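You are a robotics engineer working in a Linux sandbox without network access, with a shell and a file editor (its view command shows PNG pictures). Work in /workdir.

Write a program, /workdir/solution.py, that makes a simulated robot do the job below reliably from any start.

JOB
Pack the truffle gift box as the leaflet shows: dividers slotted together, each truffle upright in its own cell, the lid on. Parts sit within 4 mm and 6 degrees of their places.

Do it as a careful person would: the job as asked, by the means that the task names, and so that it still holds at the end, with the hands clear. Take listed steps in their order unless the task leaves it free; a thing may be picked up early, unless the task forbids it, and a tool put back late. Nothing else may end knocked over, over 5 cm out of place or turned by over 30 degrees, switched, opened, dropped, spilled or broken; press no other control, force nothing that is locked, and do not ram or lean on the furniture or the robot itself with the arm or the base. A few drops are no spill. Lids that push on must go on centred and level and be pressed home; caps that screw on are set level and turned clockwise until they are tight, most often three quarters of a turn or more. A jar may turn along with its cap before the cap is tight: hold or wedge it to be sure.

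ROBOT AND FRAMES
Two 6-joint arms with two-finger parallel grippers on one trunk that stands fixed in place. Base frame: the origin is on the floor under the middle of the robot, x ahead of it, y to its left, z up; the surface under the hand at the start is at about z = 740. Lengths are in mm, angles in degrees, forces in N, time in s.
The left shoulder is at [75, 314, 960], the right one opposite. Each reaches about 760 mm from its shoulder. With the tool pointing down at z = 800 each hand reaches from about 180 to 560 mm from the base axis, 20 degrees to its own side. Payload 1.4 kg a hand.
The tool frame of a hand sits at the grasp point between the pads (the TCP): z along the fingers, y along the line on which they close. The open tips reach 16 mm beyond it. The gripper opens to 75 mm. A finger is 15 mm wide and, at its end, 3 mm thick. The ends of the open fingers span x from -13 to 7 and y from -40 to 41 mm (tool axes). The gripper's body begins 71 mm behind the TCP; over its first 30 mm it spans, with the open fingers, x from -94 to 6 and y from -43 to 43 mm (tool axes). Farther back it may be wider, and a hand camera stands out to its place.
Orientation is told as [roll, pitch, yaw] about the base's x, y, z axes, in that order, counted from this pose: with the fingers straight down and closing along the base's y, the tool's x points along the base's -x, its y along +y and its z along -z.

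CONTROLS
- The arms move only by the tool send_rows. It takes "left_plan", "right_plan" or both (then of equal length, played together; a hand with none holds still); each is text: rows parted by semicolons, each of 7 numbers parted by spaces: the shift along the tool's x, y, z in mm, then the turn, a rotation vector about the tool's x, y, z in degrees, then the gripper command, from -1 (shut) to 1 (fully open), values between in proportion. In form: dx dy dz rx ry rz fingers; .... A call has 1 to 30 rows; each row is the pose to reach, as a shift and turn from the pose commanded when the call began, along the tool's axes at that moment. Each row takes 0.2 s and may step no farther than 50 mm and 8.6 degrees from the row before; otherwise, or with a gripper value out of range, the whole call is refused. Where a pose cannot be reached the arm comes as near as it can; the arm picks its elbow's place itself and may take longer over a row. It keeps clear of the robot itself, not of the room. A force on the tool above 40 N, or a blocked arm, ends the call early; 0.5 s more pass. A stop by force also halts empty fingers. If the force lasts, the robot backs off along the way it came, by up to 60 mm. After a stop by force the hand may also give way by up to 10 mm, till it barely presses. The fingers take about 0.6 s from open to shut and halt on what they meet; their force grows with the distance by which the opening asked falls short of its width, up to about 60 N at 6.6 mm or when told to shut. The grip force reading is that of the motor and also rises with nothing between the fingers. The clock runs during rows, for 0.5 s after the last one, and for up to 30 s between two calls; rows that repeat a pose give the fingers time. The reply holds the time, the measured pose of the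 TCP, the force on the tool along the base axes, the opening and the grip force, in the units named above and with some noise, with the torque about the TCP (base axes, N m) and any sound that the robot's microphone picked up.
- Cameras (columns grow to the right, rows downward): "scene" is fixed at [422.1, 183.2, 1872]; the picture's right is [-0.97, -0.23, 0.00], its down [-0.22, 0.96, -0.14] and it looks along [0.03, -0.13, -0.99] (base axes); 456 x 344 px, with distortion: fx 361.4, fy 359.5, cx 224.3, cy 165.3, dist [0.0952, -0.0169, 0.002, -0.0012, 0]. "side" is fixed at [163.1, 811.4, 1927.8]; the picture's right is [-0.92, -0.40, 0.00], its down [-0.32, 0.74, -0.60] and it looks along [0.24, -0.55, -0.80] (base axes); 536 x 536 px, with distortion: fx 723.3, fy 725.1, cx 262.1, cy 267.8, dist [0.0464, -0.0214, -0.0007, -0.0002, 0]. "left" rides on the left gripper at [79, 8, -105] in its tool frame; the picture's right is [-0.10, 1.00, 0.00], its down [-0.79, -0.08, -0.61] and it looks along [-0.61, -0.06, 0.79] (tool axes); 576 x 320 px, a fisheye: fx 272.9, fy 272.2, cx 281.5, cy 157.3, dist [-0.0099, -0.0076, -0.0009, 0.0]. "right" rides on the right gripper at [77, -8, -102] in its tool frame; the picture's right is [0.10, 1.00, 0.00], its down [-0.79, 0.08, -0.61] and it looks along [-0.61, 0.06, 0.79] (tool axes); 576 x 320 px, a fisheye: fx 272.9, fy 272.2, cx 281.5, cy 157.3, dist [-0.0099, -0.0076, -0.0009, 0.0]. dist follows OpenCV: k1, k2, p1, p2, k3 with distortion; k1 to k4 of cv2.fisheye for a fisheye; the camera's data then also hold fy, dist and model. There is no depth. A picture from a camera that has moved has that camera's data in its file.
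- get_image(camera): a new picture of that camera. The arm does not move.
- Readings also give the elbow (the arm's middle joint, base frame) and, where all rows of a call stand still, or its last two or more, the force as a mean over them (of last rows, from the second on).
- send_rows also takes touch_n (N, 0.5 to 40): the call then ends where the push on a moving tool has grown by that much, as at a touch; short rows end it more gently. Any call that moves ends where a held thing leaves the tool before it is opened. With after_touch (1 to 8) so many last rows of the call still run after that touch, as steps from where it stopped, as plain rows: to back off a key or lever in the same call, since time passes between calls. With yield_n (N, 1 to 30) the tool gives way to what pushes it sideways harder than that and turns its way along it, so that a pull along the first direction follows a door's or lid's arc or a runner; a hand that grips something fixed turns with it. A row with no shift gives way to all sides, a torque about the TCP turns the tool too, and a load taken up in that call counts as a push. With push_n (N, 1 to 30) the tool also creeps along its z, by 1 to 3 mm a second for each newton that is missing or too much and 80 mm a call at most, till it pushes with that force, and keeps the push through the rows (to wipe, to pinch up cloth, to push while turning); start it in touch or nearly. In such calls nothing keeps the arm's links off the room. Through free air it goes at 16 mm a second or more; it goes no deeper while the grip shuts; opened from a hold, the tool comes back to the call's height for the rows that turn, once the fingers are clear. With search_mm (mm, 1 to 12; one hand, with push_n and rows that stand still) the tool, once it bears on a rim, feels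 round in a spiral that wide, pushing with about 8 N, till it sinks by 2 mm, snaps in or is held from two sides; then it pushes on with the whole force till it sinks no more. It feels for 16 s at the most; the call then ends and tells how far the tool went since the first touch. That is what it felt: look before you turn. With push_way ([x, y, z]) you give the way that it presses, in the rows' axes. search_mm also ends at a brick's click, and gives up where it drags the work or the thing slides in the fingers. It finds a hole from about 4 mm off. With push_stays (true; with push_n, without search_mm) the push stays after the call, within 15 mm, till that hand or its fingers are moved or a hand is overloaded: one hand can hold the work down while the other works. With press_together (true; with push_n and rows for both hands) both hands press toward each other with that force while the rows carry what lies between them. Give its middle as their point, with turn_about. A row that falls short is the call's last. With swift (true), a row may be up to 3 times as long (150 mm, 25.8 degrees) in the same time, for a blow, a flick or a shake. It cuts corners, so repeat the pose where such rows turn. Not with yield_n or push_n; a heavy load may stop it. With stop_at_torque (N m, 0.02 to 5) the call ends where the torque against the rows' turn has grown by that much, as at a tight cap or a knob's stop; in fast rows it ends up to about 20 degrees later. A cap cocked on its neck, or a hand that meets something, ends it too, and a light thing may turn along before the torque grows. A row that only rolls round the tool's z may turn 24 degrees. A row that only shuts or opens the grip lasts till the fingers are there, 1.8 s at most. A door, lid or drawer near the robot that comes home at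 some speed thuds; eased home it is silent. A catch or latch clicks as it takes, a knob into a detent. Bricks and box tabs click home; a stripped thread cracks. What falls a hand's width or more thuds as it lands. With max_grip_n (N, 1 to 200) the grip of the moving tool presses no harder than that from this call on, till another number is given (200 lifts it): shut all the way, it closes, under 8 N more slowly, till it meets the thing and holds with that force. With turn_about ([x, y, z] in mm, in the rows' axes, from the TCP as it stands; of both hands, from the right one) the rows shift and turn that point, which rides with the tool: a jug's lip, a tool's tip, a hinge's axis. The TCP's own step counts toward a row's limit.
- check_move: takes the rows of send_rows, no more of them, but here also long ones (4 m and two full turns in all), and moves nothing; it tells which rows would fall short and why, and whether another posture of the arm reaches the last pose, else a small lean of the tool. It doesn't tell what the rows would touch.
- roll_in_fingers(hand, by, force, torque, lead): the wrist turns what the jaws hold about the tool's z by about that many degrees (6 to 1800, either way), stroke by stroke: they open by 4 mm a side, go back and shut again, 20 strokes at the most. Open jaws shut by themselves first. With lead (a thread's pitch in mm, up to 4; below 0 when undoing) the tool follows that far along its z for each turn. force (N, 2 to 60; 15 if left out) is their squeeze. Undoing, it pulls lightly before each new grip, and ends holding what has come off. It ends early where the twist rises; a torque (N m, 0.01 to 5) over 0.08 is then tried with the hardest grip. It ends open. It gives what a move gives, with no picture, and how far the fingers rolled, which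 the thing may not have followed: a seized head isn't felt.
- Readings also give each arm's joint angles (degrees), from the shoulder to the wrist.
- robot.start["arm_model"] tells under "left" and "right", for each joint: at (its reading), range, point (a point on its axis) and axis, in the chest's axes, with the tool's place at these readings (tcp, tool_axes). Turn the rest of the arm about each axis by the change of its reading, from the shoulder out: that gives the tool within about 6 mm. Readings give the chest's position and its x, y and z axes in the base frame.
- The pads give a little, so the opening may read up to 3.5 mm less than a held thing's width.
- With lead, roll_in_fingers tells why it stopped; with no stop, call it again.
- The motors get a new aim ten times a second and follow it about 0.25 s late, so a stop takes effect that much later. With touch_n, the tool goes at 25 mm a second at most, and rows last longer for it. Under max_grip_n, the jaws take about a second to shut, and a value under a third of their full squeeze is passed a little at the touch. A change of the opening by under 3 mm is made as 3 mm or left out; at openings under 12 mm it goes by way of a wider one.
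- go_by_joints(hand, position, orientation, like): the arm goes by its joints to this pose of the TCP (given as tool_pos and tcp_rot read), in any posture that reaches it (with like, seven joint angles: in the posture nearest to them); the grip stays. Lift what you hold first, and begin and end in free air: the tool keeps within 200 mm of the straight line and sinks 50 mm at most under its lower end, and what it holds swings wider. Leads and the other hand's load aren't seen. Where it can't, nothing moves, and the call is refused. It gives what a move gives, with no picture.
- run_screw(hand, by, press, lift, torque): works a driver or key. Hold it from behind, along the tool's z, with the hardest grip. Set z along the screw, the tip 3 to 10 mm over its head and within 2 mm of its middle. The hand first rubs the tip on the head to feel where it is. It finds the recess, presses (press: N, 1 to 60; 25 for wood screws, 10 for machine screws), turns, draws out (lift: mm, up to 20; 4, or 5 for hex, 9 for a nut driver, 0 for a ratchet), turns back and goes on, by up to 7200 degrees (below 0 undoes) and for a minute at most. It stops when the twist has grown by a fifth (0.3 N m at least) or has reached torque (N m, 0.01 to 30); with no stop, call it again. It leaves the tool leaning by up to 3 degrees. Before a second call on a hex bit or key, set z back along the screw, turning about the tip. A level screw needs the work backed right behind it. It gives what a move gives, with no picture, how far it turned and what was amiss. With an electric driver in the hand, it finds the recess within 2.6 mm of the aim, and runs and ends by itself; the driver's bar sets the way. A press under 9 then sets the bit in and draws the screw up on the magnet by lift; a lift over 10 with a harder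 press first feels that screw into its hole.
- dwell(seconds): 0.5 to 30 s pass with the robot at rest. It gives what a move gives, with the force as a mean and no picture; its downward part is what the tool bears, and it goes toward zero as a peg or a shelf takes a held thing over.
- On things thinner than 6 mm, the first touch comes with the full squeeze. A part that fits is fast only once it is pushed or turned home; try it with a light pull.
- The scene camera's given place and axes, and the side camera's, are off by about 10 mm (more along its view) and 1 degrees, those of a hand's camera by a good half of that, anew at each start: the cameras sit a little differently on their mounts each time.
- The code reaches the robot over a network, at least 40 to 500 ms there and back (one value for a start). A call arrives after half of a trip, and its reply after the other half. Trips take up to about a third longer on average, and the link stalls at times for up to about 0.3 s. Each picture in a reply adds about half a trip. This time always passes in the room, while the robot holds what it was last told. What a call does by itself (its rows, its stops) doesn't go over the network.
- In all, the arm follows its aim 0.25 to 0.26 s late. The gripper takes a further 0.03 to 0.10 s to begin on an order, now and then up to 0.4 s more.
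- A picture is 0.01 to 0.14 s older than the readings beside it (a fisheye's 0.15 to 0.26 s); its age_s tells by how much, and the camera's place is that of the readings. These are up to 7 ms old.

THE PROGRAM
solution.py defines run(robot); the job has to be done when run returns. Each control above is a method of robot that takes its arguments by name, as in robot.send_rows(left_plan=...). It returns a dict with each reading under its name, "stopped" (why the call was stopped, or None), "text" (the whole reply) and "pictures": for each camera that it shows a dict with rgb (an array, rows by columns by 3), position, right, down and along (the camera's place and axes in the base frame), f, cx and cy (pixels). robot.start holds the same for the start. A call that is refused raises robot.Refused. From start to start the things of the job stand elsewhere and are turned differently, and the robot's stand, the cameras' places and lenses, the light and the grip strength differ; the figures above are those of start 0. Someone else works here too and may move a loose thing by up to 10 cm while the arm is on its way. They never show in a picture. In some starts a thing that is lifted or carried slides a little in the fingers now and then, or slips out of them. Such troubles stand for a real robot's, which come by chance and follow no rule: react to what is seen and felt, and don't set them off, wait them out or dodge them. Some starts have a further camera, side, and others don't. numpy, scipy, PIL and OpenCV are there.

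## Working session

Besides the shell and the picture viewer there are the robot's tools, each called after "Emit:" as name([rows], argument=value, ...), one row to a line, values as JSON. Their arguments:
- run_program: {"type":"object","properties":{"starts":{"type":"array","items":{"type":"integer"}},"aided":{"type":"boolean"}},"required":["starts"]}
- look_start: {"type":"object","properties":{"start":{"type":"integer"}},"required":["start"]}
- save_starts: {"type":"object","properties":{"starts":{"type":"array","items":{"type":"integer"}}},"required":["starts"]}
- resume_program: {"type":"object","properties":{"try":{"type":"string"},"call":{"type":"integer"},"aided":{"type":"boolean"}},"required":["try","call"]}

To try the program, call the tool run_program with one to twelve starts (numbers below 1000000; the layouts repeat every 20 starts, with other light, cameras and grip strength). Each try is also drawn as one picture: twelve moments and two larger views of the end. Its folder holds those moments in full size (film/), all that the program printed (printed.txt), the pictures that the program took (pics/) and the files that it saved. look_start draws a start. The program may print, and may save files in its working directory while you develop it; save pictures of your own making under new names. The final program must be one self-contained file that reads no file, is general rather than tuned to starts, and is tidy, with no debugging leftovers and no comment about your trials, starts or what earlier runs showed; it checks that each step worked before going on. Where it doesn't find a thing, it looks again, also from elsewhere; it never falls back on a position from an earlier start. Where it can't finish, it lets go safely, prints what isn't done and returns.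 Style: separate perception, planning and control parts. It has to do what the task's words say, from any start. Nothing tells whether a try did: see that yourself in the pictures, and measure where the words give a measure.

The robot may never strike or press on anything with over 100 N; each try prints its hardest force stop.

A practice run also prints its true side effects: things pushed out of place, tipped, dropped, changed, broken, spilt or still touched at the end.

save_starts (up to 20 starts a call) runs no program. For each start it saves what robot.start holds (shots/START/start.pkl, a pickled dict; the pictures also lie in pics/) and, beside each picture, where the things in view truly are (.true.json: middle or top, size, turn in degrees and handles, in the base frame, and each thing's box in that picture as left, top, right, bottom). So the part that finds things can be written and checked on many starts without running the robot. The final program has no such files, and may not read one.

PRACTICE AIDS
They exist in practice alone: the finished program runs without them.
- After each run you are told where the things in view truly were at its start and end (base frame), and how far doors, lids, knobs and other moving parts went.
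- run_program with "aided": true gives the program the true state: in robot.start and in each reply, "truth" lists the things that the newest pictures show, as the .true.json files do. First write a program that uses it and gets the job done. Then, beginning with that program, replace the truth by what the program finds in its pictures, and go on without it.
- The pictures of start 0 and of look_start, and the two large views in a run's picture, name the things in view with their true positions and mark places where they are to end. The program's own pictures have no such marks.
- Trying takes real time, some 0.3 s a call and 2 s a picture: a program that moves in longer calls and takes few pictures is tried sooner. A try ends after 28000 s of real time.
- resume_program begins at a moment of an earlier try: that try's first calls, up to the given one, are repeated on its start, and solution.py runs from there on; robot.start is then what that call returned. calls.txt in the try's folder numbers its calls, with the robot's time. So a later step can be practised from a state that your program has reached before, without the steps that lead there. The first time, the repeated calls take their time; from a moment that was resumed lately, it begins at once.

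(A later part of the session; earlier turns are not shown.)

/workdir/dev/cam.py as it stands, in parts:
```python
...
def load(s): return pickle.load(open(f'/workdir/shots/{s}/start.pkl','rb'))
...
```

```bash
cd /workdir && cat src/50_survey.py
```

```text
FLAVOURS = ("carob", "coconut", "raspberry")
GRID_STEP = 2.5
CLEARLY = 0.08   # by how much a lying truffle has to fit the views better than a standing one

# Colours against the trays' grey, as the logarithms of red over green, blue over green, and green.
MATERIALS = {"carob": (0.33, -0.18, -0.75), "coconut": (0.05, -0.04, 0.05), "raspberry": (0.62, 0.17, -0.55),
             "cup": (0.18, -0.13, -1.45), "pale wood": (0.2, -0.26, -0.35), "wood": (0.28, -0.45, -0.45),
             "gold": (0.28, -1.0, -0.55)}
CUP = list(MATERIALS).index("cup")


def directions(count):
    """Unit vectors, spread evenly all round."""
    z = 1 - (2 * np.arange(count) + 1) / count
    angles = np.arange(count) * np.pi * (3 - np.sqrt(5))
    return np.stack([np.sqrt(1 - z * z) * np.cos(angles), np.sqrt(1 - z * z) * np.sin(angles), z], 1)


ALL_ROUND = directions(400)


def level_grid(half_length, half_width, z):
    steps = [np.arange(-half, half, GRID_STEP) for half in (half_length, half_width)]
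    return np.stack(np.meshgrid(*steps, [z]), -1)[:, :, 0]


def within(points, size, margin=0.0):
    return np.all(np.abs(points[..., :2]) < size[:2] + margin, -1)


def tray_grid(margin):
    """Points on a tray and on the table round it, in the tray's frame."""
    grid = level_grid(*TRAY_SIZE[:2] + margin, 0.0)
    grid[within(grid, TRAY_SIZE), 2] = TRAY_SIZE[2]
    return grid


def clear_of(points, site, other, size, margin):
    """Of these points in the site's frame, those that lie outside the other site."""
    return points[~within(apply(inverse(other.pose) @ site.pose, points), size, margin)]


def tray_colour(views):
    """The tray's own colour: the commonest tint on it, which neither shadows, glare nor the things on it shift."""
    colours = np.vstack([colours[shown] for colours, shown in (view.sample(tray_grid(-5)[::6, ::6]) for view in views)])
    colours = colours[colours.max(1) < 245] + 1
    if len(colours) < 20:
        return views[0].grey
    tints = np.log(colours / colours[:, 1:2])
    alike = np.array([np.linalg.norm(tints - tint, axis=1) < 0.06 for tint in tints])
    plain = alike[alike.sum(1).argmax()]
    return np.exp(np.median(tints[plain], 0)) * np.median(colours[plain, 1])


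def materials(view, points):
    """For each point, 1 for the material that its colour is nearest to; all 0 where it doesn't show."""
    colours, shown = view.sample(points)
    red, green, blue = np.moveaxis(np.log(colours / view.grey + 0.03), -1, 0)
    away = np.stack([red - green, blue - green, green], -1)[..., None, :] - list(MATERIALS.values())
    return np.eye(len(MATERIALS))[np.linalg.norm(away * (1, 1, 0.12), axis=-1).argmin(-1)] * shown[..., None]


def colour_votes(site, views, truffle):
    """For each point all round a truffle's ball, how much the views vote for each material."""
    normals, votes = rotate(truffle.place, ALL_ROUND), 0.0
    points = apply(truffle.place, Truffle.CENTRE) + TRUFFLE_RADIUS * normals
    for view in views:
        eye = view.pose[:3, 3]
        facing = (unit(eye - points) * normals).sum(1)
        votes += (facing * (facing > 0.35) * ~site.hides(points, eye, truffle))[:, None] * materials(view, points)
    return votes


def colour_fit(votes, shape):
    """For each flavour, the share of the votes that agree with a truffle in this stance."""
    sweet = ALL_ROUND @ shape.axis > -0.15
    return (votes[sweet, :CUP].sum(0) + votes[~sweet, CUP].sum()) / max(votes.sum(), 1)


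def flavour(site, views, truffle):
    """A truffle's kind by its colour; None if mostly something else shows there. Cups often look like carob."""
    votes = colour_votes(site, views, truffle).sum(0)
    best = (votes[:len(FLAVOURS)] * (0.4, 1, 1)).argmax()
    note("flavour", FLAVOURS[best], float(votes[:CUP + 1].sum() / max(votes.sum(), 1)), votes)
    return FLAVOURS[best] if votes[:CUP + 1].sum() > 0.5 * votes.sum() and votes[best] > 8 else None


def as_toppled(site, views, truffle, support):
    """The upright truffle laid over, and how much of that outline shows, if that fits the views clearly better; else None.

    Where the cup's colour shows tells the most. The outline counts too, but little in a cell, which hides most of it.
    """
    weight = 0.1 if site.shape is BOX and any(in_cell(truffle, cell) for cell in CELLS) else 1.0
    votes = colour_votes(site, views, truffle)
    upright = colour_fit(votes, TRUFFLE).max() + weight * support
    options = []
    for shape in sorted(TOPPLED, key=lambda shape: -colour_fit(votes, shape).max())[:12]:
        if colour_fit(votes, shape).max() + weight > upright + CLEARLY:
            guess = Thing("truffle", shape, truffle.place)
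            shown = site.fit(guess, views)
            agreement = colour_fit(colour_votes(site, views, guess), shape)
            guess.kind = FLAVOURS[agreement.argmax()]
            options.append((agreement.max() + weight * shown - upright, guess, shown))
    gain, *best = max(options, key=lambda option: option[0], default=(0, None))
    note("stance", float(support), float(gain), weight)
    return best if gain > CLEARLY and votes.sum() > 25 else None


def add_truffle(site, views, place, spread, least, least_toppled):
    """Adds a truffle to the site's list if one shows near this place, with at least that share of its outline."""
    truffle = Thing("truffle", TRUFFLE, place)
    support = site.fit(truffle, views, (spread, spread, 1))
    truffle.kind = flavour(site, views, truffle)
    if not truffle.kind:
        return False
    toppled = as_toppled(site, views, truffle, support)
    if toppled:
        (truffle, support), least = toppled, least_toppled
    if support > least:
        site.things.append(truffle)
    return support > least


def truffle_scores(site, views, feet):
    """How much the views look as if a truffle were on each of these points, 0 to 1: by its ball, or by that and its cup."""
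    total, count = 0.0, 0.0
    for view in views:
        eye, T = view.pose[:3, 3], inverse(view.pose)
        ball = [part[:, 3:-2] for part in Truffle.rims(feet + Truffle.CENTRE, eye, 18)]
        points, tangents = map(np.hstack, zip(ball, Truffle.cups(feet, eye, 5)))
        at, normals = view.outline(apply(T, points), rotate(T, tangents))
        crowns = feet + Truffle.CENTRE + (0, 0, 8)
        telling = view.telling(at) * ~site.hides(crowns, eye)[:, None]
        sweet = ~materials(view, crowns)[:, CUP + 1:].any(1, keepdims=True)
        total += view.edge_response(at, normals, False, 2) * (telling > 0) * sweet
        count += telling
    least = min(1.6, 0.7 * len(views))
    return np.max([total[:, :n].mean(1) / np.maximum(count[:, :n].mean(1), least) for n in (ball[0].shape[1], None)], 0)


def find_truffles(site, views, feet, least):
    """Adds to the site's list the truffles that stand or lie on any of these points."""
    scores = np.concatenate([truffle_scores(site, views, part) for part in np.array_split(feet, 14)])
    for _ in range(30):
        best = scores.argmax()
        if scores[best] < 0.3:
            break
        note("peak", float(scores[best]), feet[best])
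        found = add_truffle(site, views, pose(feet[best]), 2, least, 0.8)
        scores[np.linalg.norm(feet - feet[best], axis=1) < TRUFFLE_RADIUS * (1.7 if found else 0.7)] = 0


def survey_tray(tray, views, box, lid):
    """Lists the dividers and the truffles on the tray and next to it.

    The tray's rim alone may leave a view some pixels off, so the things first found serve to align the views anew.
    """
    grey = tray_colour(views)
    for _ in range(2):
        for view in views:
            view.grey = grey
            if tray.truffles:
                tray.align(view)
        tray.things = []
        find_dividers(tray, views)
        feet = clear_of(clear_of(tray_grid(40).reshape(-1, 3), tray, box, BOX_SIZE, 5), tray, lid, LID_SIZE, 5)
        for card in tray.things:
            feet = feet[~within(apply(inverse(card.place), feet), np.array([card.shape.half + 5, TRUFFLE_RADIUS - 2]))]
        find_truffles(tray, views, feet, 0.6)
        if not tray.truffles:
            break


def survey_box(box, views, trays):
    """Lists anew the truffles in the box's cells, on top of them, and on the table round the box."""
    box.things = [thing for thing in box.things if thing not in box.truffles or any(in_cell(thing, cell) for cell in CELLS)]
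    feet = level_grid(*BOX_SIZE[:2] + (170, 110), 0.0).reshape(-1, 3)
    for site, size, margin in [(box, BOX_SIZE, 10)] + [(tray, TRAY_SIZE, 0) for tray in trays]:
        feet = clear_of(feet, box, site, size, margin)
    find_truffles(box, views, np.vstack([feet, level_grid(*BOX_SIZE[:2] - 15, RIB_TOP).reshape(-1, 3)]), 0.72)
    for cell in CELLS:
        check_cell(box, views, cell)


def in_cell(thing, cell):
    return thing.kind in FLAVOURS and np.linalg.norm(thing.place[:3, 3] - cell[:3, 3]) < 12


def check_cell(box, views, cell):
    """Lists anew what is in the cell. A truffle that still stands there keeps its kind."""
    known = next((thing for thing in box.things if in_cell(thing, cell)), None)
    box.things = [thing for thing in box.things if thing is not known]
    support = box.fit(known, views, (3, 3, 1)) if known and known.shape is TRUFFLE else 0
    if support > 0.3 and flavour(box, views, known) and not as_toppled(box, views, known, support):
        box.things.append(known)
    else:
        add_truffle(box, views, cell, 3, 0.3, 0.35)


def find_seated(box, views, kind, place):
    """Adds a divider to the box's list if it shows at its place there."""
    thing = Thing(kind, SEATED[kind], place)
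    shows = box.fit(thing, views, (0.5, 1, 0.5)) > 0.5
    if shows:
        box.things.append(Thing(kind, thing.shape, place))
    return shows


def gold_on_grey(view, points):
    """How much these points look like gold card on a tray, 0 to 1."""
    return np.clip((yellowness(view.sample(points)[0]) - yellowness(view.grey) - 0.06) / 0.12, 0, 1)


def gold_anywhere(view, points):
    return np.clip((view.golden.colours(view.pixels(apply(inverse(view.pose), points)))[..., 0] - DULL) / 70, 0, 1)


def gold_map(views, grid, heights, gold_at):
    """How gold it looks at these heights over each point of the grid."""
    columns = grid[:, :, None] + np.outer(heights, UP)
    shown = [view.sample(columns)[1] for view in views]
    gold = sum((gold_at(view, columns) * seen).mean(-1) for view, seen in zip(views, shown))
    return (gold / np.maximum(sum(seen.mean(-1) for seen in shown), 0.8)).astype(np.float32)


def gold_bars(gold, grid, least):
    """The straight gold lines in such a map, the clearest first, as (score, pose of the middle, length)."""
    yaws = np.arange(0, 180, 3.0)
    half = int(SHORT_DIVIDER.half / GRID_STEP)
    bar = np.zeros((2 * half + 1,) * 2, np.float32)
    bar[half] = 1 / len(bar)
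    bars = [cv2.warpAffine(bar, cv2.getRotationMatrix2D((half, half), -yaw, 1), bar.shape) for yaw in yaws]
    for _ in range(8):
        scores = np.array([cv2.filter2D(gold, -1, bar, borderType=cv2.BORDER_CONSTANT) for bar in bars])
        k, row, column = np.unravel_index(scores.argmax(), scores.shape)
        if scores[k, row, column] < least:
            break
        place = flat_pose(*grid[row, column], yaws[k])
        along, across = np.moveaxis(apply(inverse(place), grid)[..., :2], -1, 0)
        strip = (np.abs(across) < 4) & (np.abs(along) < 125) & (gold > 0.6 * scores[k, row, column])
        first, last = np.percentile(along[strip], (2, 98))
        gold[(np.abs(across) < 25) & (np.abs(along) < 125)] = 0
        note("bar", float(scores[k, row, column]), place[:3, 3], yaws[k], float(last - first))
        yield scores[k, row, column], place @ shift((first + last) / 2), last - first


def find_dividers(tray, views):
    """Adds to the tray's list the dividers that stand upright on it, and notes where their holders are."""
    grid = tray_grid(0)
    for score, place, length in gold_bars(gold_map(views, grid, (3, 7, 11, 15, 19), gold_on_grey), grid, 0.33):
        kind = "long divider" if length > 127 else "short divider"
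        thing = Thing(kind, UPRIGHT[kind], place)
        if length > 90 and score + tray.fit(thing, views, (5, 1.5, 1)) > 1:
            tray.things.append(thing)
            ends = [thing.place @ shift(way * (thing.shape.half - 13)) for way in (1, -1)]
            tray.holders += [end for end in ends if all(apart(end, known) > 10 for known in tray.holders)]


def parts_of(sites, frame=np.eye(4)):
    """These sites and all on them, as (shape, pose in the frame)."""
    return [(shape, inverse(frame) @ site.pose @ T)
            for site in sites for shape, T in [(site.shape, np.eye(4))] + site.parts()]


def without_cards(views, site, sites):
    """The views, which are posed on the site, with the dividers that these sites list left out."""
    cards = [(shape, T) for shape, T in parts_of(sites, site.pose) if isinstance(shape, (Divider, Seated))]
    for view, (shape, T) in product(views, cards):
        low, high = np.add(shape.blocks[0], [[-3], [3]])
        view.hide(apply(inverse(view.pose) @ T, np.array(list(product(*np.linspace(low, high, 4).T)))), 2)
    return views


def spot_card(site, views):
    """Roughly where the middle of a dropped card is, on or near the site; None if none shows."""
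    half, heights = (TRAY_SIZE[:2] + (40, 170), (5, 12, 19)) if site.shape is TRAY else (BOX_SIZE[:2] + 90, (8, 20, 35, 50))
    grids = [level_grid(*half, z) for z in heights]
    bars = [next(gold_bars(gold_map(views, grid, (-2, 2), gold_anywhere), grid, 0.4), (0, None)) for grid in grids]
    return max(bars, key=lambda bar: bar[0])[1]


def depth_in_ground(shape, middle, others):
    """How far a card with its middle in this pose reaches into the table or a tray."""
    rims = [(x, 0, z * CARD_HEIGHT) for x in np.linspace(-shape.half, shape.half, 9) for z in (-0.5, 0.5)]
    points = apply(middle, np.array(rims))
    ground = np.zeros(len(points))
    for T in (T for other, T in others if other is TRAY):
        ground[np.all(np.abs(apply(inverse(T), points)[:, :2]) < TRAY_SIZE[:2] - 5, 1)] = TRAY_SIZE[2]
    return max((ground - points[:, 2]).max(), 0)


def fit_dropped(views, shape, middle, others):
    """Fits a card that may stand, lean or lie about there; returns how much of it the views confirm, and its pose.

    Lean and height are hard to tell apart, so a pose that reaches into the ground counts for less.
    """
    def prepared(T, spread):
        foot = shift(z=-CARD_HEIGHT / 2)
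        return Fit([(view.golden, visible_edges([(shape, T @ foot)], view.pose[:3, 3], others).moved(inverse(T)),
                     lambda x, back=inverse(view.pose): back @ T @ twist(x)) for view in views], spread, slack=1.75)

    def lifted(T):
        return shift(z=depth_in_ground(shape, T, others)) @ T

    results = []
    for lean in range(-90, 90, 30):
        T = shift(z=1) @ lifted(middle @ turn(x=lean))
        T = T @ twist(prepared(T, (15, 6, 6, 12, 4, 4)).search(draws=3000, finalists=4).x)
        for _ in range(2):
            T = lifted(T)
            fit = prepared(T, (4, 2, 2, 6, 1.5, 1.5)).refine((4, 3, 2))
            T = T @ twist(fit.x)
        note("dropped", lean, float(fit.quality), float(fit.support), T[:3, 3], heading(T), float(lean_of(T)), fit=fit)
        score = fit.support - 0.04 * max(depth_in_ground(shape, T, others) - 1.5, 0)
        results.append((score, lifted(T) @ turn(x=180 * (T[2, 2] < 0)) @ shift(z=-CARD_HEIGHT / 2)))
    return max(results, key=lambda result: result[0])


def notch_contrast(views, shape, T):
    """How clearly a card's slots show where this pose has them."""
    points, total = shape.notches[:, None] + np.outer((-7, 7, *range(-3, 4)), (1, 0, 0)), 0.0
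    for view in views:
        colours, shown = view.sample(apply(T, points))
        against_flanks = np.linalg.norm(colours[:, 2:, None] - colours[:, None, :2], axis=-1).min(-1)
        total += against_flanks.max(1) @ shown.all(1)
    note("notches", float(total))
    return total


def find_dropped(views, kind, middle, others):
    """The card that is about there, or None. Of one that lies, its slots tell which edge is its top."""
    support, T = fit_dropped(views, Dropped(UPRIGHT[kind]), middle, others)
    if abs(lean_of(T)) > STEEPEST:
        T = max((T, T @ shift(z=CARD_HEIGHT) @ turn(x=180)), key=lambda T: notch_contrast(views, UPRIGHT[kind], T))
    return Thing(kind, UPRIGHT[kind], T) if support > 0.6 else None
```

```bash
cd /workdir && awk 'NR>=1266 && NR<=3645' runs/104_start9046/notes.txt | grep -v " move \| locate \| steer \| fit \|in_hand" | cut -c1-200 | head -120; cat runs/104_start9046/printed.txt | head -30
```

```text
 667 1321 step take the lid off again
 675 1335 knob [ 0.35  0.15  0.42 -0.12  0.17 -0.13]
 682 1359 checkpoint 04 call 682
 682 1359 step check the truffles
 687 1369 flavour carob 0.87 [127.98   0.     0.     1.3    3.58  14.05   0.87]
 687 1369 stance 0.69 0.00 0.10
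 687 1369 flavour carob 0.84 [63.97  0.    0.    0.    1.29  9.4   1.84]
 687 1369 stance 0.70 0.00 0.10
 687 1369 flavour carob 0.87 [120.42   0.     0.     1.58   0.    14.52   3.23]
 687 1369 stance 0.71 0.00 0.10
 687 1369 flavour carob 0.81 [107.05   0.     0.     0.     0.36  20.46   4.57]
 687 1369 stance 0.88 0.00 0.10
 687 1369 flavour coconut 0.94 [  1.29 118.81   0.    13.88   7.82   0.6    0.  ]
 687 1369 stance 0.67 0.00 0.10
 687 1370 flavour coconut 0.90 [  0.   115.22   0.    12.35   6.42   7.64   0.44]
 687 1370 stance 0.81 0.00 0.10
 687 1370 flavour coconut 0.92 [  0.   121.52   0.    18.04   8.7    3.24   0.84]
 687 1370 stance 0.69 0.00 0.10
 687 1370 flavour coconut 0.86 [  0.   111.32   0.     3.36  10.39   8.18   0.41]
 687 1370 stance 0.93 0.00 0.10
 687 1370 flavour raspberry 0.99 [  5.38   0.   134.39   0.     0.     0.38   0.36]
 687 1370 stance 0.72 0.00 0.10
 687 1370 flavour raspberry 0.95 [  4.09   0.   138.76   0.     0.     6.39   1.61]
 687 1370 stance 0.82 0.00 0.10
 687 1370 flavour raspberry 0.97 [  4.12   0.   130.14   0.     0.51   3.87   0.  ]
 687 1370 stance 0.78 0.00 0.10
 687 1370 flavour raspberry 0.96 [ 2.81  0.   95.49  0.    0.    4.07  0.  ]
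 687 1370 stance 0.76 0.00 0.10
 687 1370 inspect +4.1,-4.4 +0.3,+0.8 -4.8,-6.3 +1.5,+2.3 -1.2,+5.2 +0.4,+2.0 +3.4,-5.8 +2.7,+3.4 -3.2,-5.2 +1.5,-0.6 +1.8,-2.9 -0.4,-0.7
 702 1401 centred [ 3.2 -4.8] []
 717 1433 centred [-4.84 -5.96] []
 734 1460 centred [ 0.97 -1.39] []
 753 1503 centred [3.94 4.69] []
 765 1523 centred [ 4.34 -1.37] []
 785 1562 centred [2.92 1.08] []
 801 1587 centred [-3.76 -1.7 ] []
 812 1606 centred [ 2.26 -0.67] []
 816 1613 flavour carob 0.88 [132.53   0.     0.     0.41   2.55  15.29   0.  ]
 816 1613 stance 0.75 0.00 0.10
 816 1613 flavour carob 0.85 [65.87  0.    0.    0.    0.49 10.36  1.12]
 816 1613 stance 0.68 0.00 0.10
 816 1613 flavour carob 0.90 [131.2    0.     0.     3.82   0.    10.49   3.73]
 816 1613 stance 0.68 0.00 0.10
 816 1613 flavour carob 0.84 [119.4    0.     0.     0.     0.37  15.56   6.67]
 816 1613 stance 0.76 0.00 0.10
 816 1613 flavour coconut 0.89 [ 7.72 89.75  0.   33.85 11.84  4.66  0.37]
 816 1613 stance 0.68 0.15 0.10
 816 1613 flavour coconut 0.91 [ 7.25 94.38  0.   32.43  9.28  4.69  0.  ]
 816 1613 stance 0.71 0.13 0.10
 816 1613 flavour coconut 0.88 [  0.   114.23   0.    10.8    9.02   8.25   0.43]
 816 1613 stance 0.79 0.00 0.10
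 816 1614 flavour coconut 0.94 [  0.4  113.73   0.    22.9    5.5    3.09   0.  ]
 816 1614 stance 0.81 0.00 0.10
 816 1614 flavour coconut 0.89 [  0.   116.09   0.     6.16   9.2    6.64   0.  ]
 816 1614 stance 0.86 0.00 0.10
 816 1614 flavour raspberry 0.98 [  3.33   0.   144.41   0.     0.     2.85   0.  ]
 816 1614 stance 0.72 0.00 0.10
 816 1614 flavour raspberry 0.95 [  2.82   0.   140.07   0.     0.     7.02   0.  ]
 816 1614 stance 0.79 0.00 0.10
 816 1614 flavour raspberry 0.97 [  4.93   0.   124.96   0.     1.32   3.1    0.  ]
 816 1614 stance 0.84 0.00 0.10
 816 1614 flavour raspberry 0.96 [ 3.02  0.   96.16  0.    0.    3.73  0.45]
 816 1614 stance 0.72 0.00 0.10
 816 1614 inspect +2.6,-4.7 +0.2,+0.8 -4.4,-5.8 +1.1,-1.3 None +0.2,+1.9 +4.1,-1.0 +2.8,+1.0 -3.7,-1.5 +1.4,-0.8 +2.1,-0.3 -0.5,-0.8
 816 1614 TROUBLE check the truffles a truffle is missing from its cell
 830 1644 peak 0.37 [-16.   17.5  27. ]
 830 1644 flavour raspberry 0.61 [ 17.2   14.92 166.55   1.53  17.44  60.12  48.15]
 830 1645 stance 0.46 0.05 1.00
 830 1645 peak 0.36 [ 54.  -32.5  27. ]
 830 1645 flavour carob 0.64 [135.85   0.    25.68   1.74  13.96  57.38  21.39]
 830 1645 stance 0.58 -0.02 1.00
 830 1645 peak 0.35 [14.  17.5 27. ]
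 830 1645 flavour raspberry 0.57 [ 21.81   0.   155.44   0.92  10.12  78.33  47.59]
 830 1646 stance 0.48 0.06 1.00
 830 1646 peak 0.34 [ 34. -35.  27.]
 830 1646 flavour raspberry 0.68 [ 34.95   0.   161.     2.93  11.74  74.52   5.76]
 830 1646 stance 0.48 -0.00 1.00
 830 1646 peak 0.34 [16.5 -5.  27. ]
 830 1646 flavour raspberry 0.58 [ 10.63  15.77 148.86   0.     9.66  72.32  43.61]
 830 1647 stance 0.54 -0.04 1.00
 830 1647 peak 0.33 [ 19.  -17.5  27. ]
 830 1647 flavour raspberry 0.56 [ 18.41  22.68 131.47   4.37  18.72  75.65  42.29]
 830 1648 stance 0.51 0.05 1.00
 830 1648 peak 0.33 [ 49.  -22.5  27. ]
 830 1648 flavour raspberry 0.50 [86.14  0.   53.81  4.12  5.55 95.62 42.48]
 830 1648 stance 0.45 0.17 1.00
 830 1648 peak 0.33 [59.  27.5 27. ]
 830 1648 flavour coconut 0.50 [57.46 79.08 14.12  7.76 33.04 57.48 66.09]
 830 1649 stance 0.48 0.01 1.00
 830 1649 peak 0.32 [-53.5  15.   27. ]
 830 1649 flavour coconut 0.58 [  0.42 194.1    0.    16.23  44.04  77.87  29.63]
 830 1649 stance 0.49 0.07 1.00
 830 1649 peak 0.32 [-18.5  50.   27. ]
 830 1649 flavour raspberry 0.53 [ 34.6    0.   129.79   0.    32.98  62.8   47.75]
 830 1650 stance 0.46 0.07 1.00
 830 1650 peak 0.31 [59. 50. 27.]
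 830 1650 flavour carob 0.46 [116.22  20.43   0.62   7.02  51.64  65.2   52.18]
 830 1650 peak 0.31 [-11. -30.  27.]
 830 1650 flavour coconut 0.59 [ 14.13 209.8    0.    10.96  41.6   92.64  30.11]
 830 1650 stance 0.46 0.13 1.00
 830 1650 peak 0.30 [ 16.5 -30.   27. ]
 830 1650 flavour raspberry 0.65 [ 34.43  33.97 158.61   6.43  23.8   77.9   24.7 ]
 830 1651 stance 0.49 0.07 1.00
 830 1651 flavour carob 0.83 [290.91   0.     0.     0.85   0.42  43.01  18.43]
 830 1651 stance 0.78 0.00 0.10
 830 1651 flavour coconut 0.87 [  0.   285.53   0.    23.12  24.39  20.8    0.45]
 830 1651 stance 0.82 0.00 0.10
 830 1651 flavour carob 0.86 [225.9    0.     0.     0.87   7.26  25.86   3.32]
 830 1651 stance 0.79 0.00 0.10
 830 1651 flavour coconut 0.87 [  0.   282.83   0.    16.86  28.03  16.12   0.  ]
 830 1651 stance 0.84 0.00 0.10
 830 1651 flavour raspberry 0.94 [ 11.33   0.   328.34   0.     0.    19.87   0.83]
 830 1651 stance 0.85 0.00 0.10
 830 1652 flavour raspberry 0.97 [ 17.28   0.   224.19   0.     2.43   5.38   0.  ]
 830 1652 stance 0.92 0.00 0.10
 830 1652 flavour raspberry 0.94 [ 13.14   0.   297.53   0.     0.    20.96   0.  ]
 830 1652 stance 0.82 0.00 0.10
 830 1652 flavour raspberry 0.94 [ 10.87   0.   281.05   0.     0.    15.74   2.44]
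 830 1652 stance 0.73 0.00 0.10
 830 1652 flavour coconut 0.91 [  0.   215.63   0.    26.28  20.07   4.49   0.  ]
Truffles have shifted under the lid.
Trouble (check the truffles): a truffle is missing from its cell
Trouble (check the truffles): a truffle is missing from its cell
Trouble (check the truffles): a truffle is missing from its cell
Trouble (check the truffles): a truffle is missing from its cell
Trouble (check the truffles): a truffle stays off its place
Trouble (check the truffles): a truffle stays off its place
Trouble (check the truffles): a truffle is missing from its cell
Not done from check the truffles 1
```

```bash
cd /workdir && cat src/55_plan.py
```

```text
# ======================================================================
# Planning
# ======================================================================

WORK_PLACE = (400.0, 10.0)
TOLERANCE = 2.6                               # a truffle that is seen farther off is centred anew
JOLTED = 3.8                                  # the same under the lid, which has to come off for it
CLEAR = BOX_SIZE[2] + 36                      # a carried card's foot above the table
HOVER = RIB_TOP + 2.5                         # the same, just before it meets a slot
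IN_CELL = 2 * TRUFFLE_RADIUS + 1.5            # an opening that frees a truffle and still fits a cell
AROUND = 45.0                                 # an opening that goes round a free-standing truffle
PINCH = 28.0                                  # an opening at which the pads hold a truffle with about 3 N
STEP = 3.0                                    # the least step that the jaws make
HOLD, SLACK = 1.8, 0.6                        # grip forces: enough for a truffle, and as good as none
GENTLE = 1.5                                  # the grip's limit where the jaws feel their way to a truffle
ASTRIDE = CARD_HEIGHT + 12                    # an opening that goes round a lying card
PITCHES = (20, 0, 38, -22)                    # the last two have the camera or the gripper's body just over the box
RELEASE = (1.2, 0.0, 5.5)                     # where a truffle is let go: high, so that the open fingers don't wedge
LID_LEAD = (-0.6, 0.8, 0.0)                   # the lid is aimed inward, since friction takes a sinking hand outward
IN_PLANE = np.array([1, 0, 1, 0, 1, 0])       # how a card can move between the pads
WINDOW = (RIB_TOP + BOX_SIZE[2]) / 2          # between the dividers' tops and the box's rim

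# Places from which to look at the box: ahead, aside, height, yaw.
INTO_CELLS = [(-20, 45, 100, -30), (-20, -45, 100, 30)]
ROUND_BOX = [(-110, -60, 150, 35), (-170, 40, 130, -15), (40, 0, 130, 0)] + INTO_CELLS
# The same for a dropped card.
ROUND_CARD = [(0, 40, 98, -35), (-40, 0, 98, 0), (0, -40, 98, 35)]
# The same for a tray. Each survey shifts them otherwise, so that the fingers hide other parts of it.
ROUND_TRAY = np.array([(-90, 50, 130, -45), (-125, 0, 130, 0), (-90, -50, 130, 45)])
SURVEY_SHIFTS = [(0, 0, 0, 0), (40, 25, 0, 0), (40, -25, 0, 0), (0, 35, 25, -10), (0, -35, 25, 10), (65, 0, 15, 0)]

# The leaflet: the parts in their order, as (kind, place in the box's frame).
PATTERN = {"carob": [(1.5, 1), (-1.5, 1), (1.5, -1), (-1.5, -1)],
           "coconut": [(1.5, 0), (-1.5, 0), (0.5, 1), (-0.5, -1)],
           "raspberry": [(0.5, 0), (-0.5, 0), (-0.5, 1), (0.5, -1)]}
DIVIDERS = ([("long divider", flat_pose(0, v * CELL, BOX_WALL, 0)) for v in (0.5, -0.5)]
            + [("short divider", flat_pose(u * CELL, 0, BOX_WALL, 90)) for u in (0, 1, -1)])
TRUFFLES = [(kind, flat_pose(u * CELL, v * CELL, BOX_WALL, 90 if v else 0)) for kind in PATTERN for u, v in PATTERN[kind]]


def parking_pose(side):
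    return tool_pose((280, 310 * side, TABLE_Z + 130))


def at_work_place(box, within, turned):
    return np.hypot(*(box.pose[:2, 3] - WORK_PLACE)) < within and abs(wrap(heading(box.pose) - 90, 180)) < turned


def bearing(arm, T):
    x, y = T[:2, 3] - arm.chain.root[:2]
    return np.degrees(np.arctan2(y, x))


def facing(T, direction):
    """The pose of a thing that is alike end for end, with its x axis as near to the direction as can be."""
    return T @ turn(z=180) if abs(wrap(heading(T) - direction)) > 90 else T


def facing_on(site, place, direction):
    return inverse(site.pose) @ facing(site.pose @ place, direction)


def tips_at(point, yaw=0.0, pitch=0.0, roll=0.0):
    """The tool pose that has its fingertips at the point."""
    return tool_pose(point, yaw, pitch, roll) @ shift(z=-FINGERTIP)


def least_lean(arm, make, most=45):
    """Of the poses make(angle), that with the least angle which the arm reaches."""
    return next((make(angle) for angle in range(0, most, 2) if arm.reaches(make(angle))), make(most))


def way_out(arm, T):
    """The pose above this one from which the hand can travel: straight up, or as much inward as the arm's reach needs."""
    above = at_height(T, max(T[2, 3], TABLE_Z + 110))
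    inward = unit((arm.chain.root - above[:3, 3]) * (1, 1, 0))
    poses = (pose(way * inward) @ above for way in range(0, 100, 5))
    return next((nearer for nearer in poses if arm.reaches(nearer, 8)), above)


def viewpoint(arm, T, ahead, aside, height, yaw=0.0, pitch=10.0):
    """A tool pose near this place, told as the arm faces it."""
    frame = flat_pose(*T[:2, 3], TABLE_Z, bearing(arm, T))
    return least_lean(arm, lambda more: frame @ tool_pose((ahead, aside, height), yaw, pitch + more))


def watching_pose(arm, box):
    """Beside the box, clear of the other hand."""
    x, y = box.pose[:2, 3]
    return tool_pose((x - 10, y + 185 * arm.side, TABLE_Z + 125), -25 * arm.side, 16)


def lidding_pose(box):
    """Over the box, turned as the hand that brings the lid."""
    return facing(box.pose, 90) @ turn(z=-90) @ tool_pose((-30, 0, 105), pitch=15)


def wall_grip(arm, end, depth):
    """The tool pose that pinches the box's wall at this end, in that end's frame."""
    wall = (BOX_SIZE[0] - BOX_WALL / 2, 0, BOX_SIZE[2] - depth)
    return inverse(end) @ least_lean(arm, lambda pitch: end @ tips_at(wall, -90 * arm.side, 18 + pitch))


def card_grip(card, along=0.0, depth=9.0, pitch=0.0, roll=0.0):
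    """The tool pose whose fingers straddle a standing card's top."""
    return card @ shift(along, 0, CARD_HEIGHT - depth / 2) @ tips_at((0, 0, 0), 0, pitch, roll) @ shift(z=depth / 2)


def card_pinch(shape, roll=0.0):
    """How a card is held, in its own frame: a long one with an end in view, a short one so that the fingers fit a cell."""
    along, pitch = (-24, 0) if shape is LONG_DIVIDER else (-4, 12)
    return card_grip(np.eye(4), along, pitch=pitch, roll=roll)


def pinch_roll(arm, shape, T):
    """The fingers' roll against a leaning card. They lean half as much as it does, or less if that is out of reach."""
    rolls = lean_of(T) * np.linspace(-0.5, -1, 6)
    return next((roll for roll in rolls if arm.reaches(shift(z=45) @ T @ card_pinch(shape, roll), 6)), rolls[0])


def card_rest(shape, place):
    """Where a card can be stood askew in the box, to make it level in the fingers."""
    if shape is LONG_DIVIDER:
        return place @ turn(z=24)
    way = 1 if place[:2, 3] @ place[:2, 1] < 1 else -1
    return flat_pose(0, 0, BOX_WALL + CARD_HEIGHT, heading(place) + 45 * way)


def centred(held, point):
    """A thing's pose in the tool frame once the fingers have shut on this point of it."""
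    return shift(y=-apply(held, point)[1]) @ held


def at_height(T, z):
    return shift(z=z - T[2, 3]) @ T


def truffle_grip(cell):
    """How a truffle is held for this cell, in its own frame: the hand leans clear of the walls."""
    u, v = cell[:2, 3]
    corner = abs(u) > CELL and abs(v) > CELL / 2
    return tips_at(Truffle.CENTRE, pitch=20, roll=9 * np.sign(cell[:2, 3] @ cell[:2, 1]) * corner) @ shift(z=2.5)


def clearance(points, parts):
    """How far the points stay above the table and off these parts, (shape, pose) each."""
    gaps = [points[..., 2].min(-1) - TABLE_Z]
    for shape, T in parts:
        local = apply(inverse(T), points)
        gaps += [np.maximum(low - local, local - high).max(-1).min(-1) for low, high in shape.blocks]
    return np.min(gaps, 0)


def obstacles(sites, goal):
    """The sites and all on them but the truffle at the goal, which two of them may list."""
    holders = [(HOLDER, site.pose @ place) for site in sites for place in site.holders]
    return holders + [(shape, T) for shape, T in parts_of(sites)
                      if not isinstance(shape, Truffle) or np.linalg.norm((T - goal)[:3, 3]) > TRUFFLE_RADIUS]


def facing_arm(arm, T):
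    return flat_pose(*T[:3, 3], bearing(arm, T))


def off_body(arm, points):
    """How far the low ones of these points of a hand stay off the robot's body under the shoulder."""
    low = points[points[:, 2] < TABLE_Z + 110, :2]
    return np.linalg.norm(low - (75, 314 * arm.side), axis=1).min() - 110


def roomy_place(arm, tray, truffle, box):
    """A truffle's place, turned so that the hand has room to take it. None unless it so stands upright on the tray."""
    if truffle.shape is TRUFFLE and truffle.place[2, 3] > 1:
        for yaw in (0, 30, -30, 45, -45):
            T = facing_arm(arm, tray.pose @ truffle.place) @ turn(z=yaw * arm.side)
            points = apply(T @ stray_grip(0, 20), hand_points(AROUND))
            note("room", float(yaw), float(clearance(points, obstacles([tray, box], T))), float(off_body(arm, points)))
            if clearance(points, obstacles([tray, box], T)) > 1 and off_body(arm, points) > 0:
                return inverse(tray.pose) @ T
    return None


def can_work(arm, T, points):
    """Whether the hand, which has these points, gets to this low pose and up from it with ease."""
    return arm.reaches(T) and arm.reaches(shift(z=65) @ T) and off_body(arm, apply(T, points)) > 14


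def stray_grip(yaw, pitch, roll=0.0):
    return tips_at(Truffle.CENTRE, yaw, pitch, roll) @ shift(z=4)


def righting_grips(arm, T, axis, parts):
    """How to take a truffle that lies at T with its top along the axis, and how to hold it when it is set down.

    The hand stands it up by changing its own pitch; what tilt is left, the cup's flat foot takes out.
    """
    def tilt_left(grip, pitch):
        return np.degrees(np.arccos(np.clip(rotate(stray_grip(0, pitch) @ inverse(grip), axis)[2], -1, 1)))

    options, points = [], hand_points(AROUND - 3)
    for yaw, pitch, roll in product(range(0, 360, 15), PITCHES, (0, -12, 12)):
        grip, away = stray_grip(yaw, pitch, roll), abs(wrap(heading(T) + yaw - bearing(arm, T)))
        if away < 110 and can_work(arm, T @ grip, points):
            left, last = min((max(tilt_left(grip, last), 15) + abs(last - 20) / 20, last) for last in PITCHES)
            room = min(clearance(apply(T @ grip, points), parts), 6)
            cost = left + away / 20 + abs(pitch - 20) / 20 + abs(roll) / 6 - 3 * room - 30 * min(room, 0)
            options.append((cost, yaw, pitch, roll, last))
    if not options:
        raise Trouble("can't reach a stray truffle")
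    _, *angles, last = min(options)
    note("righting", min(options))
    return stray_grip(*angles), stray_grip(0, last)


def meeting_place(giver, box, lean=20.0, short=0.0):
    """Where a card is passed to the other hand: beyond the box, across the giver's arm, and leaning away from it."""
    spot = shift(y=-125 * giver.side) @ box.pose
    frame = flat_pose(*spot[:2, 3], TABLE_Z + 85, bearing(giver, spot)) @ shift(-short)
    return frame @ turn(z=90 * giver.side) @ turn(x=lean * giver.side)


def meeting_pose(giver, box, grip):
    """The tool pose that has the card there, as nearly upright as the wrist allows with this grip."""
    return least_lean(giver, lambda more: meeting_place(giver, box, 20 + more) @ grip, 26)


def edge_pinch(arm, site, card, box, parts, blocked):
    """How a lying card is taken by its edges, with room for both hands and off the blocked grips.

    Returns the grip, in the card's frame, and the opening. The hand stays level, so that both tips reach the ground.
    """
    T, options = site.pose @ card.place, []
    other_hand = KDTree(apply(card_pinch(card.shape, -lean_of(meeting_place(arm, box)) / 2), hand_points(18)))
    roll = wrap(90 - lean_of(T), 180)
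    tips = (0, 0, -3.5 - CARD_HEIGHT / 2 * abs(np.sin(np.radians(roll))))
    stations = np.linspace(-1, 1, 15) * (card.shape.half - 9)
    for along, yaw, pitch, narrower in product(stations, (0, 180), (0, 15), (0, 6)):
        grip = shift(along, 0, CARD_HEIGHT / 2) @ turn(x=roll - 90 * arm.side) @ tips_at(tips, yaw, pitch)
        points = apply(grip, hand_points(ASTRIDE - narrower))
        room = min(clearance(apply(shift(z=5) @ T, points), parts), other_hand.query(points)[0].min() - 6, 5)
        free = room > 0 and all(abs(grip[0, 3] - other[0, 3]) > 16 for other in blocked)
        if free and all(arm.reaches(tool, 6) for tool in (T @ grip, shift(z=60) @ T @ grip, meeting_pose(arm, box, grip))):
            options.append((room - abs(along) / 30 - pitch / 5 - narrower / 2, grip, ASTRIDE - narrower))
    if not options:
        raise Trouble("can't get at the lost " + card.kind)
    note("edges", sorted([(round(float(o[0]), 1), int(o[1][0, 3]), o[2]) for o in options])[::-1][:5])
    return max(options, key=lambda option: option[0])[1:]


def free_spot(arm, tray, grip, parts):
    """A place on the tray where the hand can set a truffle down with this grip. One survey alone may miss a truffle."""
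    spots = [facing_arm(arm, tray.pose @ pose(point)) for point in tray_grid(-30)[::8, ::8].reshape(-1, 3)]
    hand = hand_points(AROUND)
    points = np.vstack([apply(grip, hand), Truffle.CENTRE + 25 * ALL_ROUND[:200:5]])
    spots = [T for T in spots if can_work(arm, T @ grip, hand)]
    if not spots:
        raise Trouble("can't reach the " + tray.name)
    others = [(shape, T) for shape, T in parts if shape is not TRAY] + [(t.shape, tray.pose @ t.place) for t in tray.earlier]
    roomiest = max(spots, key=lambda T: min(clearance(apply(T, points), others), 14) - apart(T, tray.pose) / 100)
    return inverse(tray.pose) @ roomiest


def centring_pinch(arm, box, truffle, cell):
    """The tool pose, in the box's frame, and the opening at which the closing fingers push a truffle to its cell's middle.

    They close along the larger part of its offset, and stay as high on its top as that offset needs.
    """
    off = truffle.place[:2, 3] - cell[:2, 3]
    frame = facing_on(box, flat_pose(*cell[:3, 3], 90 if abs(off[0]) > abs(off[1]) else 0), -45 * arm.side)
    along, across = off @ frame[:2, :2]
    outward = cell[:2, 3] @ frame[:2, 1]
    roll = 5 * np.sign(outward) * (abs(outward) > 0.75 * CELL)
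    half = np.clip(IN_CELL / 2 - 1 - abs(across), 9, 11.3)
    middle, height = Truffle.CENTRE + (along / 2, 0, 0), np.sqrt(TRUFFLE_RADIUS ** 2 - half ** 2)
    tool = least_lean(arm, lambda pitch: box.pose @ frame @ tips_at(middle, 0, pitch, roll) @ shift(z=-height))
    return inverse(box.pose) @ tool, 2 * half - 1.5


def lid_seat(box):
    return facing_on(box, shift(z=BOX_SIZE[2] - LID_SKIRT), 90)


def knob_grip(arm, places):
    """How the lid is held so that the arm reaches these places with it, in its own frame."""
    lid, knob = max(places, key=lambda T: apart(T, pose(arm.chain.root))), (0, 0, (KNOB_FOOT + KNOB_TOP) / 2)
    return inverse(lid) @ least_lean(arm, lambda pitch: lid @ tips_at(knob, -90, pitch) @ shift(z=9))
```

```bash
cd /workdir && cat dev/pics.py; ls runs/104_start9046/pics | awk -F_ '$1>=683 && $1<=735' | tr '\n' ' '; awk '$1>=688 && $1<=735' runs/104_start9046/notes.txt | grep -v "locate\|flavour\|stance" | cut -c1-170; cat dev/e8.py
```

```text
"""python dev/pics.py RUN_startN first last step [cols] [scale]"""
import sys, glob, os, cv2, numpy as np
r, a, b, s = sys.argv[1], *map(int, sys.argv[2:5]); cols = int(sys.argv[5]) if len(sys.argv) > 5 else 4; sc = float(sys.argv[6]) if len(sys.argv) > 6 else 0.75
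P = sorted(glob.glob(f'/workdir/runs/{r}/pics/*.png'), key=lambda p: int(os.path.basename(p).split('_')[0]))
P = [p for p in P if a <= int(os.path.basename(p).split('_')[0]) <= b][::s]
ims = []
for p in P:
    im = cv2.imread(p); n = os.path.basename(p)[:-4]
    im = cv2.resize(im[::-1, ::-1] if 'left' in n or 'right' in n else im, (int(576 * sc), int(320 * sc)), interpolation=cv2.INTER_AREA)
    cv2.putText(im, n, (4, 14), 0, 0.5, (0, 255, 0), 1); ims.append(im)
while len(ims) % cols: ims.append(ims[0] * 0)
cv2.imwrite('/tmp/a.png', np.vstack([np.hstack(ims[i:i + cols]) for i in range(0, len(ims), cols)])); print(len(P))
687_left.json 687_left.png 689_left.json 689_left.png 694_left.json 694_left.png 699_left.json 699_left.png 705_left.json 705_left.png 710_left.json 710_left.png 712_left.json 712_left.png 717_left.json 717_left.png 720_left.json 720_left.png 722_left.json 722_left.png 725_right.json 725_right.png 727_right.json 727_right.png 730_right.json 730_right.png  688 1376 move left [381.03  82.73 827.67] [-0.09  0.04  0.79  0.2  -0.22  0.34] [ 2.8 -3.3 -0.2] 0.00 30.00 None
 690 1378 move left [381.35  84.58 801.67] [ 0.28  0.23  2.77  0.06 -0.17 -0.01] [-0.9  0.   1.8] 0.10 30.00 None
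 691 1379 move left [380.34  85.18 799.97] [-0.72  0.83  1.07  0.06 -0.17 -0.01] [ 1.1 -0.3  1. ] 0.10 30.00 None
 692 1380 steer [ 1.46  0.39  1.91 -0.1  -0.01  0.08]
 693 1381 move left [380.54  84.98 798.15] [-0.56  1.66 -0.07  0.04 -0.09  0.08] [-2.9  2.3  1. ] 0.10 30.00 None
 694 1383 steer [ 1.41  0.43 -0.37 -0.11 -0.07  0.13]
 695 1384 move left [381.72  82.25 787.47] [ 0.21  0.37  0.76 -0.   -0.29  0.09] [-1.3  0.3  0.9] 0.10 30.00 None
 696 1385 steer [-0.16 -1.09  0.86 -0.36 -0.04  0.27]
 697 1387 move left [381.24  82.88 786.9 ] [ 0.8   0.81  0.88 -0.14 -0.35  0.06] [-0.8 -0.4  1. ] 0.00 30.00 None
 698 1389 steer [-0.55 -0.49  0.23 -0.03  0.21 -0.19]
 699 1394 move left [383.65  82.7  787.58] [ 3.2   0.61  1.68  0.05 -0.46  0.05] [ 2.6 -1.4  3.9] 5.00 21.10 None
 700 1397 move left [383.15  83.2  786.7 ] [ 2.7   1.11  0.78  0.05 -0.56 -0.05] [ 2.  -2.1  0.3] 0.10 26.20 None
 701 1400 move left [379.39  82.68 823.09] [-1.    0.61 -2.72  0.09  0.14 -0.22] [ 1.   0.8 -1.8] 0.00 26.20 None
 702 1401 fit carob 1.00 [ 0.38 -0.95  0.   -0.  ]
 702 1401 centred [ 3.2 -4.8] []
 703 1403 move left [458.04  74.68 829.52] [-0.67 -2.52  1.7  -0.26  0.39  0.2 ] [-6.8  4.7  0.8] 0.10 31.20 None
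 705 1406 move left [460.97  81.2  800.99] [-0.36  0.39  1.08 -0.3  -0.04  0.06] [ 1.2 -0.1  0.6] 0.00 31.20 None
 706 1407 steer [1.14 0.06 0.6  0.21 0.46 0.03]
 707 1409 move left [461.4   80.09 788.69] [ 0.19  0.21  1.18 -0.02  0.28  0.  ] [-0.5  1.2  1.9] 0.00 31.20 None
 708 1410 steer [ 1.63 -1.58  0.9   0.38 -0.01  0.06]
 709 1412 move left [460.92  78.74 787.09] [ 1.31  0.47  0.43  0.25  0.06 -0.16] [0.9 0.  2. ] 0.00 31.20 None
 710 1413 steer [ 1.05 -1.72 -0.68 -0.17 -0.3  -0.02]
 711 1417 move left [461.25  78.94 785.97] [ 3.33  1.68 -1.24  0.23 -0.39 -0.22] [ 3.2 -2.6  0.8] 0.10 31.20 None
 712 1419 steer [ 1.24 -1.91 -1.77 -0.64 -0.16  0.  ]
 713 1422 move left [459.05  78.12 788.07] [ 3.03  2.08 -1.03  0.22 -0.41 -0.31] [-2.9  1.4  0. ] 0.20 31.20 None
 714 1427 move left [460.73  77.81 789.46] [ 4.73  1.78  0.27  0.28 -1.12 -0.25] [ 3.9 -2.4  1.7] 1.60 18.70 None
 715 1430 move left [460.23  77.41 789.22] [ 4.23  1.38  0.07  0.3  -0.82 -0.34] [-3.1  3.2  0.8] 0.30 23.80 None
 716 1432 move left [456.51  77.8  825.48] [ 0.53  1.78 -3.53  0.34 -0.02 -0.49] [ 0.4 -0.7 -1.6] 0.10 23.50 None
 717 1433 fit carob 0.70 [-0.32 -0.05 -0.   -0.  ]
 717 1433 centred [-4.84 -5.96] []
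 718 1435 move left [457.68 -39.66 824.28] [-1.28 -0.45 -0.67  0.57  0.18  0.03] [ 4.7 -3.6 -0.4] 0.10 31.70 None
 722 1442 move left [464.68 -42.48 799.48] [ 0.72 -1.16  2.24 -0.39 -0.42  0.2 ] [-6.2  6.9  0.3] 0.10 31.70 None
 723 1443 move left [464.49 -41.28 798.02] [ 0.52  0.04  0.84 -0.18 -0.33  0.28] [-1.7  1.2  1. ] 0.10 31.70 None
 724 1444 steer [-1.37 -0.34  2.27 -0.25  0.16  0.06]
 725 1445 move left [463.43 -38.65 795.55] [-0.47  1.27 -1.08  0.07  0.06  0.02] [ 1.4 -0.8  0.4] 0.10 31.70 None
 726 1447 steer [ 1.19  0.68 -1.77  0.22 -0.25 -0.11]
 727 1448 move left [465.23 -40.35 785.48] [ 0.63  0.74 -0.58  0.11  0.   -0.05] [-2.8  3.4  0.7] 0.10 31.70 None
 728 1449 steer [-0.34 -1.26  0.84 -0.02  0.01 -0.09]
 729 1450 move left [464.63 -39.75 784.03] [ 1.28  0.98 -1.44  0.09  0.09 -0.16] [ 2.2 -2.3 -0.7] 0.00 31.70 None
 730 1452 steer [ 0.29 -0.79 -1.24  0.03 -0.02 -0.09]
 731 1456 move left [464.72 -40.05 784.47] [ 1.38  0.68 -0.74 -0.01 -0.1  -0.22] [ 1.2 -1.4  0.3] 1.10 21.40 None
 732 1458 move left [465.22 -40.66 785.16] [ 1.88  0.08  0.06  0.3   0.18 -0.17] [ 2.2 -2.6  0.8] 0.00 28.30 None
 733 1459 move left [464.43 -39.45 821.91] [ 1.08  1.28 -3.14  0.4   0.38 -0.2 ] [ 5.1 -4.7 -2.2] 0.10 28.30 None
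 734 1460 fit carob 0.70 [ 3.72 -0.54  0.   -0.  ]
 734 1460 centred [ 0.97 -1.39] []
 735 1462 move left [423.62  78.03 824.13] [-1.68 -0.59 -3.49 -0.2   0.35  0.39] [ 0.8 -0.4 -1.9] 0.10 31.20 None


def main(robot):
    if robot.start['t'] > 1:
        job = restore(robot)
    else:
        job = Packer(robot); watch({a.hand: a.eye for a in job.arms})
    undone = job.work()
    job.withdraw()
    if undone: print('Not done from', undone[0], len(undone))
```

```bash
cd /workdir && ls runs/104_start9046/pics/*.png | wc -l; python - <<'EOF'
import pickle,glob
L=pickle.load(open('runs/104_start9046/log.pkl','rb'))
print(len(L), L[0].keys())
for i,e in enumerate(L):
    if e['n'] in (662,665,667,685,687,814,816): print(i,e['n'],e['cam'])
EOF
ls runs/104_start9046/pics | sed -n '1,6p'; sed -n 1,60p src/25_shapes.py
```

```text
473
469 dict_keys(['n', 'cam', 'pic', 'truth', 'read', 'state'])
201 662 left
202 665 left
203 667 left
207 685 left
208 687 left
262 814 left
263 816 left
000_left.json
000_left.png
000_right.json
000_right.png
000_scene.json
000_scene.png


# ======================================================================
# The things of the job, each in its own frame: origin under its middle, x along it
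# ======================================================================

TABLE_Z = 740.0
TRAY_SIZE = np.array([154.8, 124.6, 8.0])       # half length, half width, height
BOX_SIZE = np.array([88.5, 67.5, 39.0])
BOX_WALL = 5.0
RIB_TOP = 27.0
CELL = 42.0
LID_SIZE = np.array([93.4, 72.7, 13.5])
LID_SKIRT = 9.0
KNOB_RADIUS, KNOB_FOOT, KNOB_TOP = 11.8, 22.0, 36.0
CARD_HEIGHT, CARD_THICKNESS = 22.0, 2.0
STEEPEST = 56.0                                # a card that leans farther lies: no finger gets behind its top
GOLD_BLOOM = 0.6                               # how much thicker a card looks in pictures
TRUFFLE_RADIUS, TRUFFLE_MIDDLE = 14.8, 15.2
CUP_FOOT, CUP_RIM, CUP_HEIGHT = 11.0, 14.5, 13.0
FINGERTIP = 16.0


class Edges:
    """Sample points on edges, with each edge's direction and the way to its brighter side, if known."""

    def __init__(self, points=(), tangents=(), brighter=(0, 0, 0)):
        self.points = np.reshape(np.asarray(points, float), (-1, 3))
        self.tangents = np.reshape(np.asarray(tangents, float), (-1, 3))
        self.brighter = np.zeros_like(self.points) + brighter

    @staticmethod
    def line(corners, spacing=3.0, brighter=(0, 0, 0)):
        edges = Edges()
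        corners = np.asarray(corners, float)
        for a, b in zip(corners[:-1], corners[1:]):
            count = max(1, int(round(np.linalg.norm(b - a) / spacing)))
            shares = (np.arange(count)[:, None] + 0.5) / count
            edges += Edges(a + shares * (b - a), np.tile(unit(b - a), (count, 1)), brighter)
        return edges

    @staticmethod
    def rectangle(x, y, z, inside=0, spacing=3.0):
        """A level rectangle; inside is 1 where it is brighter within, -1 where darker."""
        edges = Edges.line([(-x, -y, z), (x, -y, z), (x, y, z), (-x, y, z), (-x, -y, z)], spacing)
        return Edges(edges.points, edges.tangents, inside * np.cross(UP, edges.tangents))

    def __add__(self, other):
        return Edges(np.vstack([self.points, other.points]), np.vstack([self.tangents, other.tangents]),
                     np.vstack([self.brighter, other.brighter]))

    def __getitem__(self, chosen):
        return Edges(self.points[chosen], self.tangents[chosen], self.brighter[chosen])

    def __len__(self):
        return len(self.points)

    def moved(self, T):
        return Edges(apply(T, self.points), rotate(T, self.tangents), rotate(T, self.brighter))
```

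```bash
cd /workdir && python - <<'EOF'
import glob,os,cv2,numpy as np
P=sorted(glob.glob('runs/104_start9046/pics/*.png'),key=lambda p:int(os.path.basename(p).split('_')[0]))[4:]
ims=[]
for i in (207,208,262,263):
    im=cv2.imread(P[i])[::-1,::-1]; print(P[i])
    ims.append(cv2.resize(im[60:320,110:470],None,fx=2,fy=2,interpolation=cv2.INTER_CUBIC))
cv2.imwrite('/tmp/a.png',np.vstack([np.hstack(ims[:2]),np.hstack(ims[2:])]))
EOF
```

```text
runs/104_start9046/pics/741_left.png
runs/104_start9046/pics/743_left.png
runs/104_start9046/pics/873_left.png
runs/104_start9046/pics/875_left.png
```

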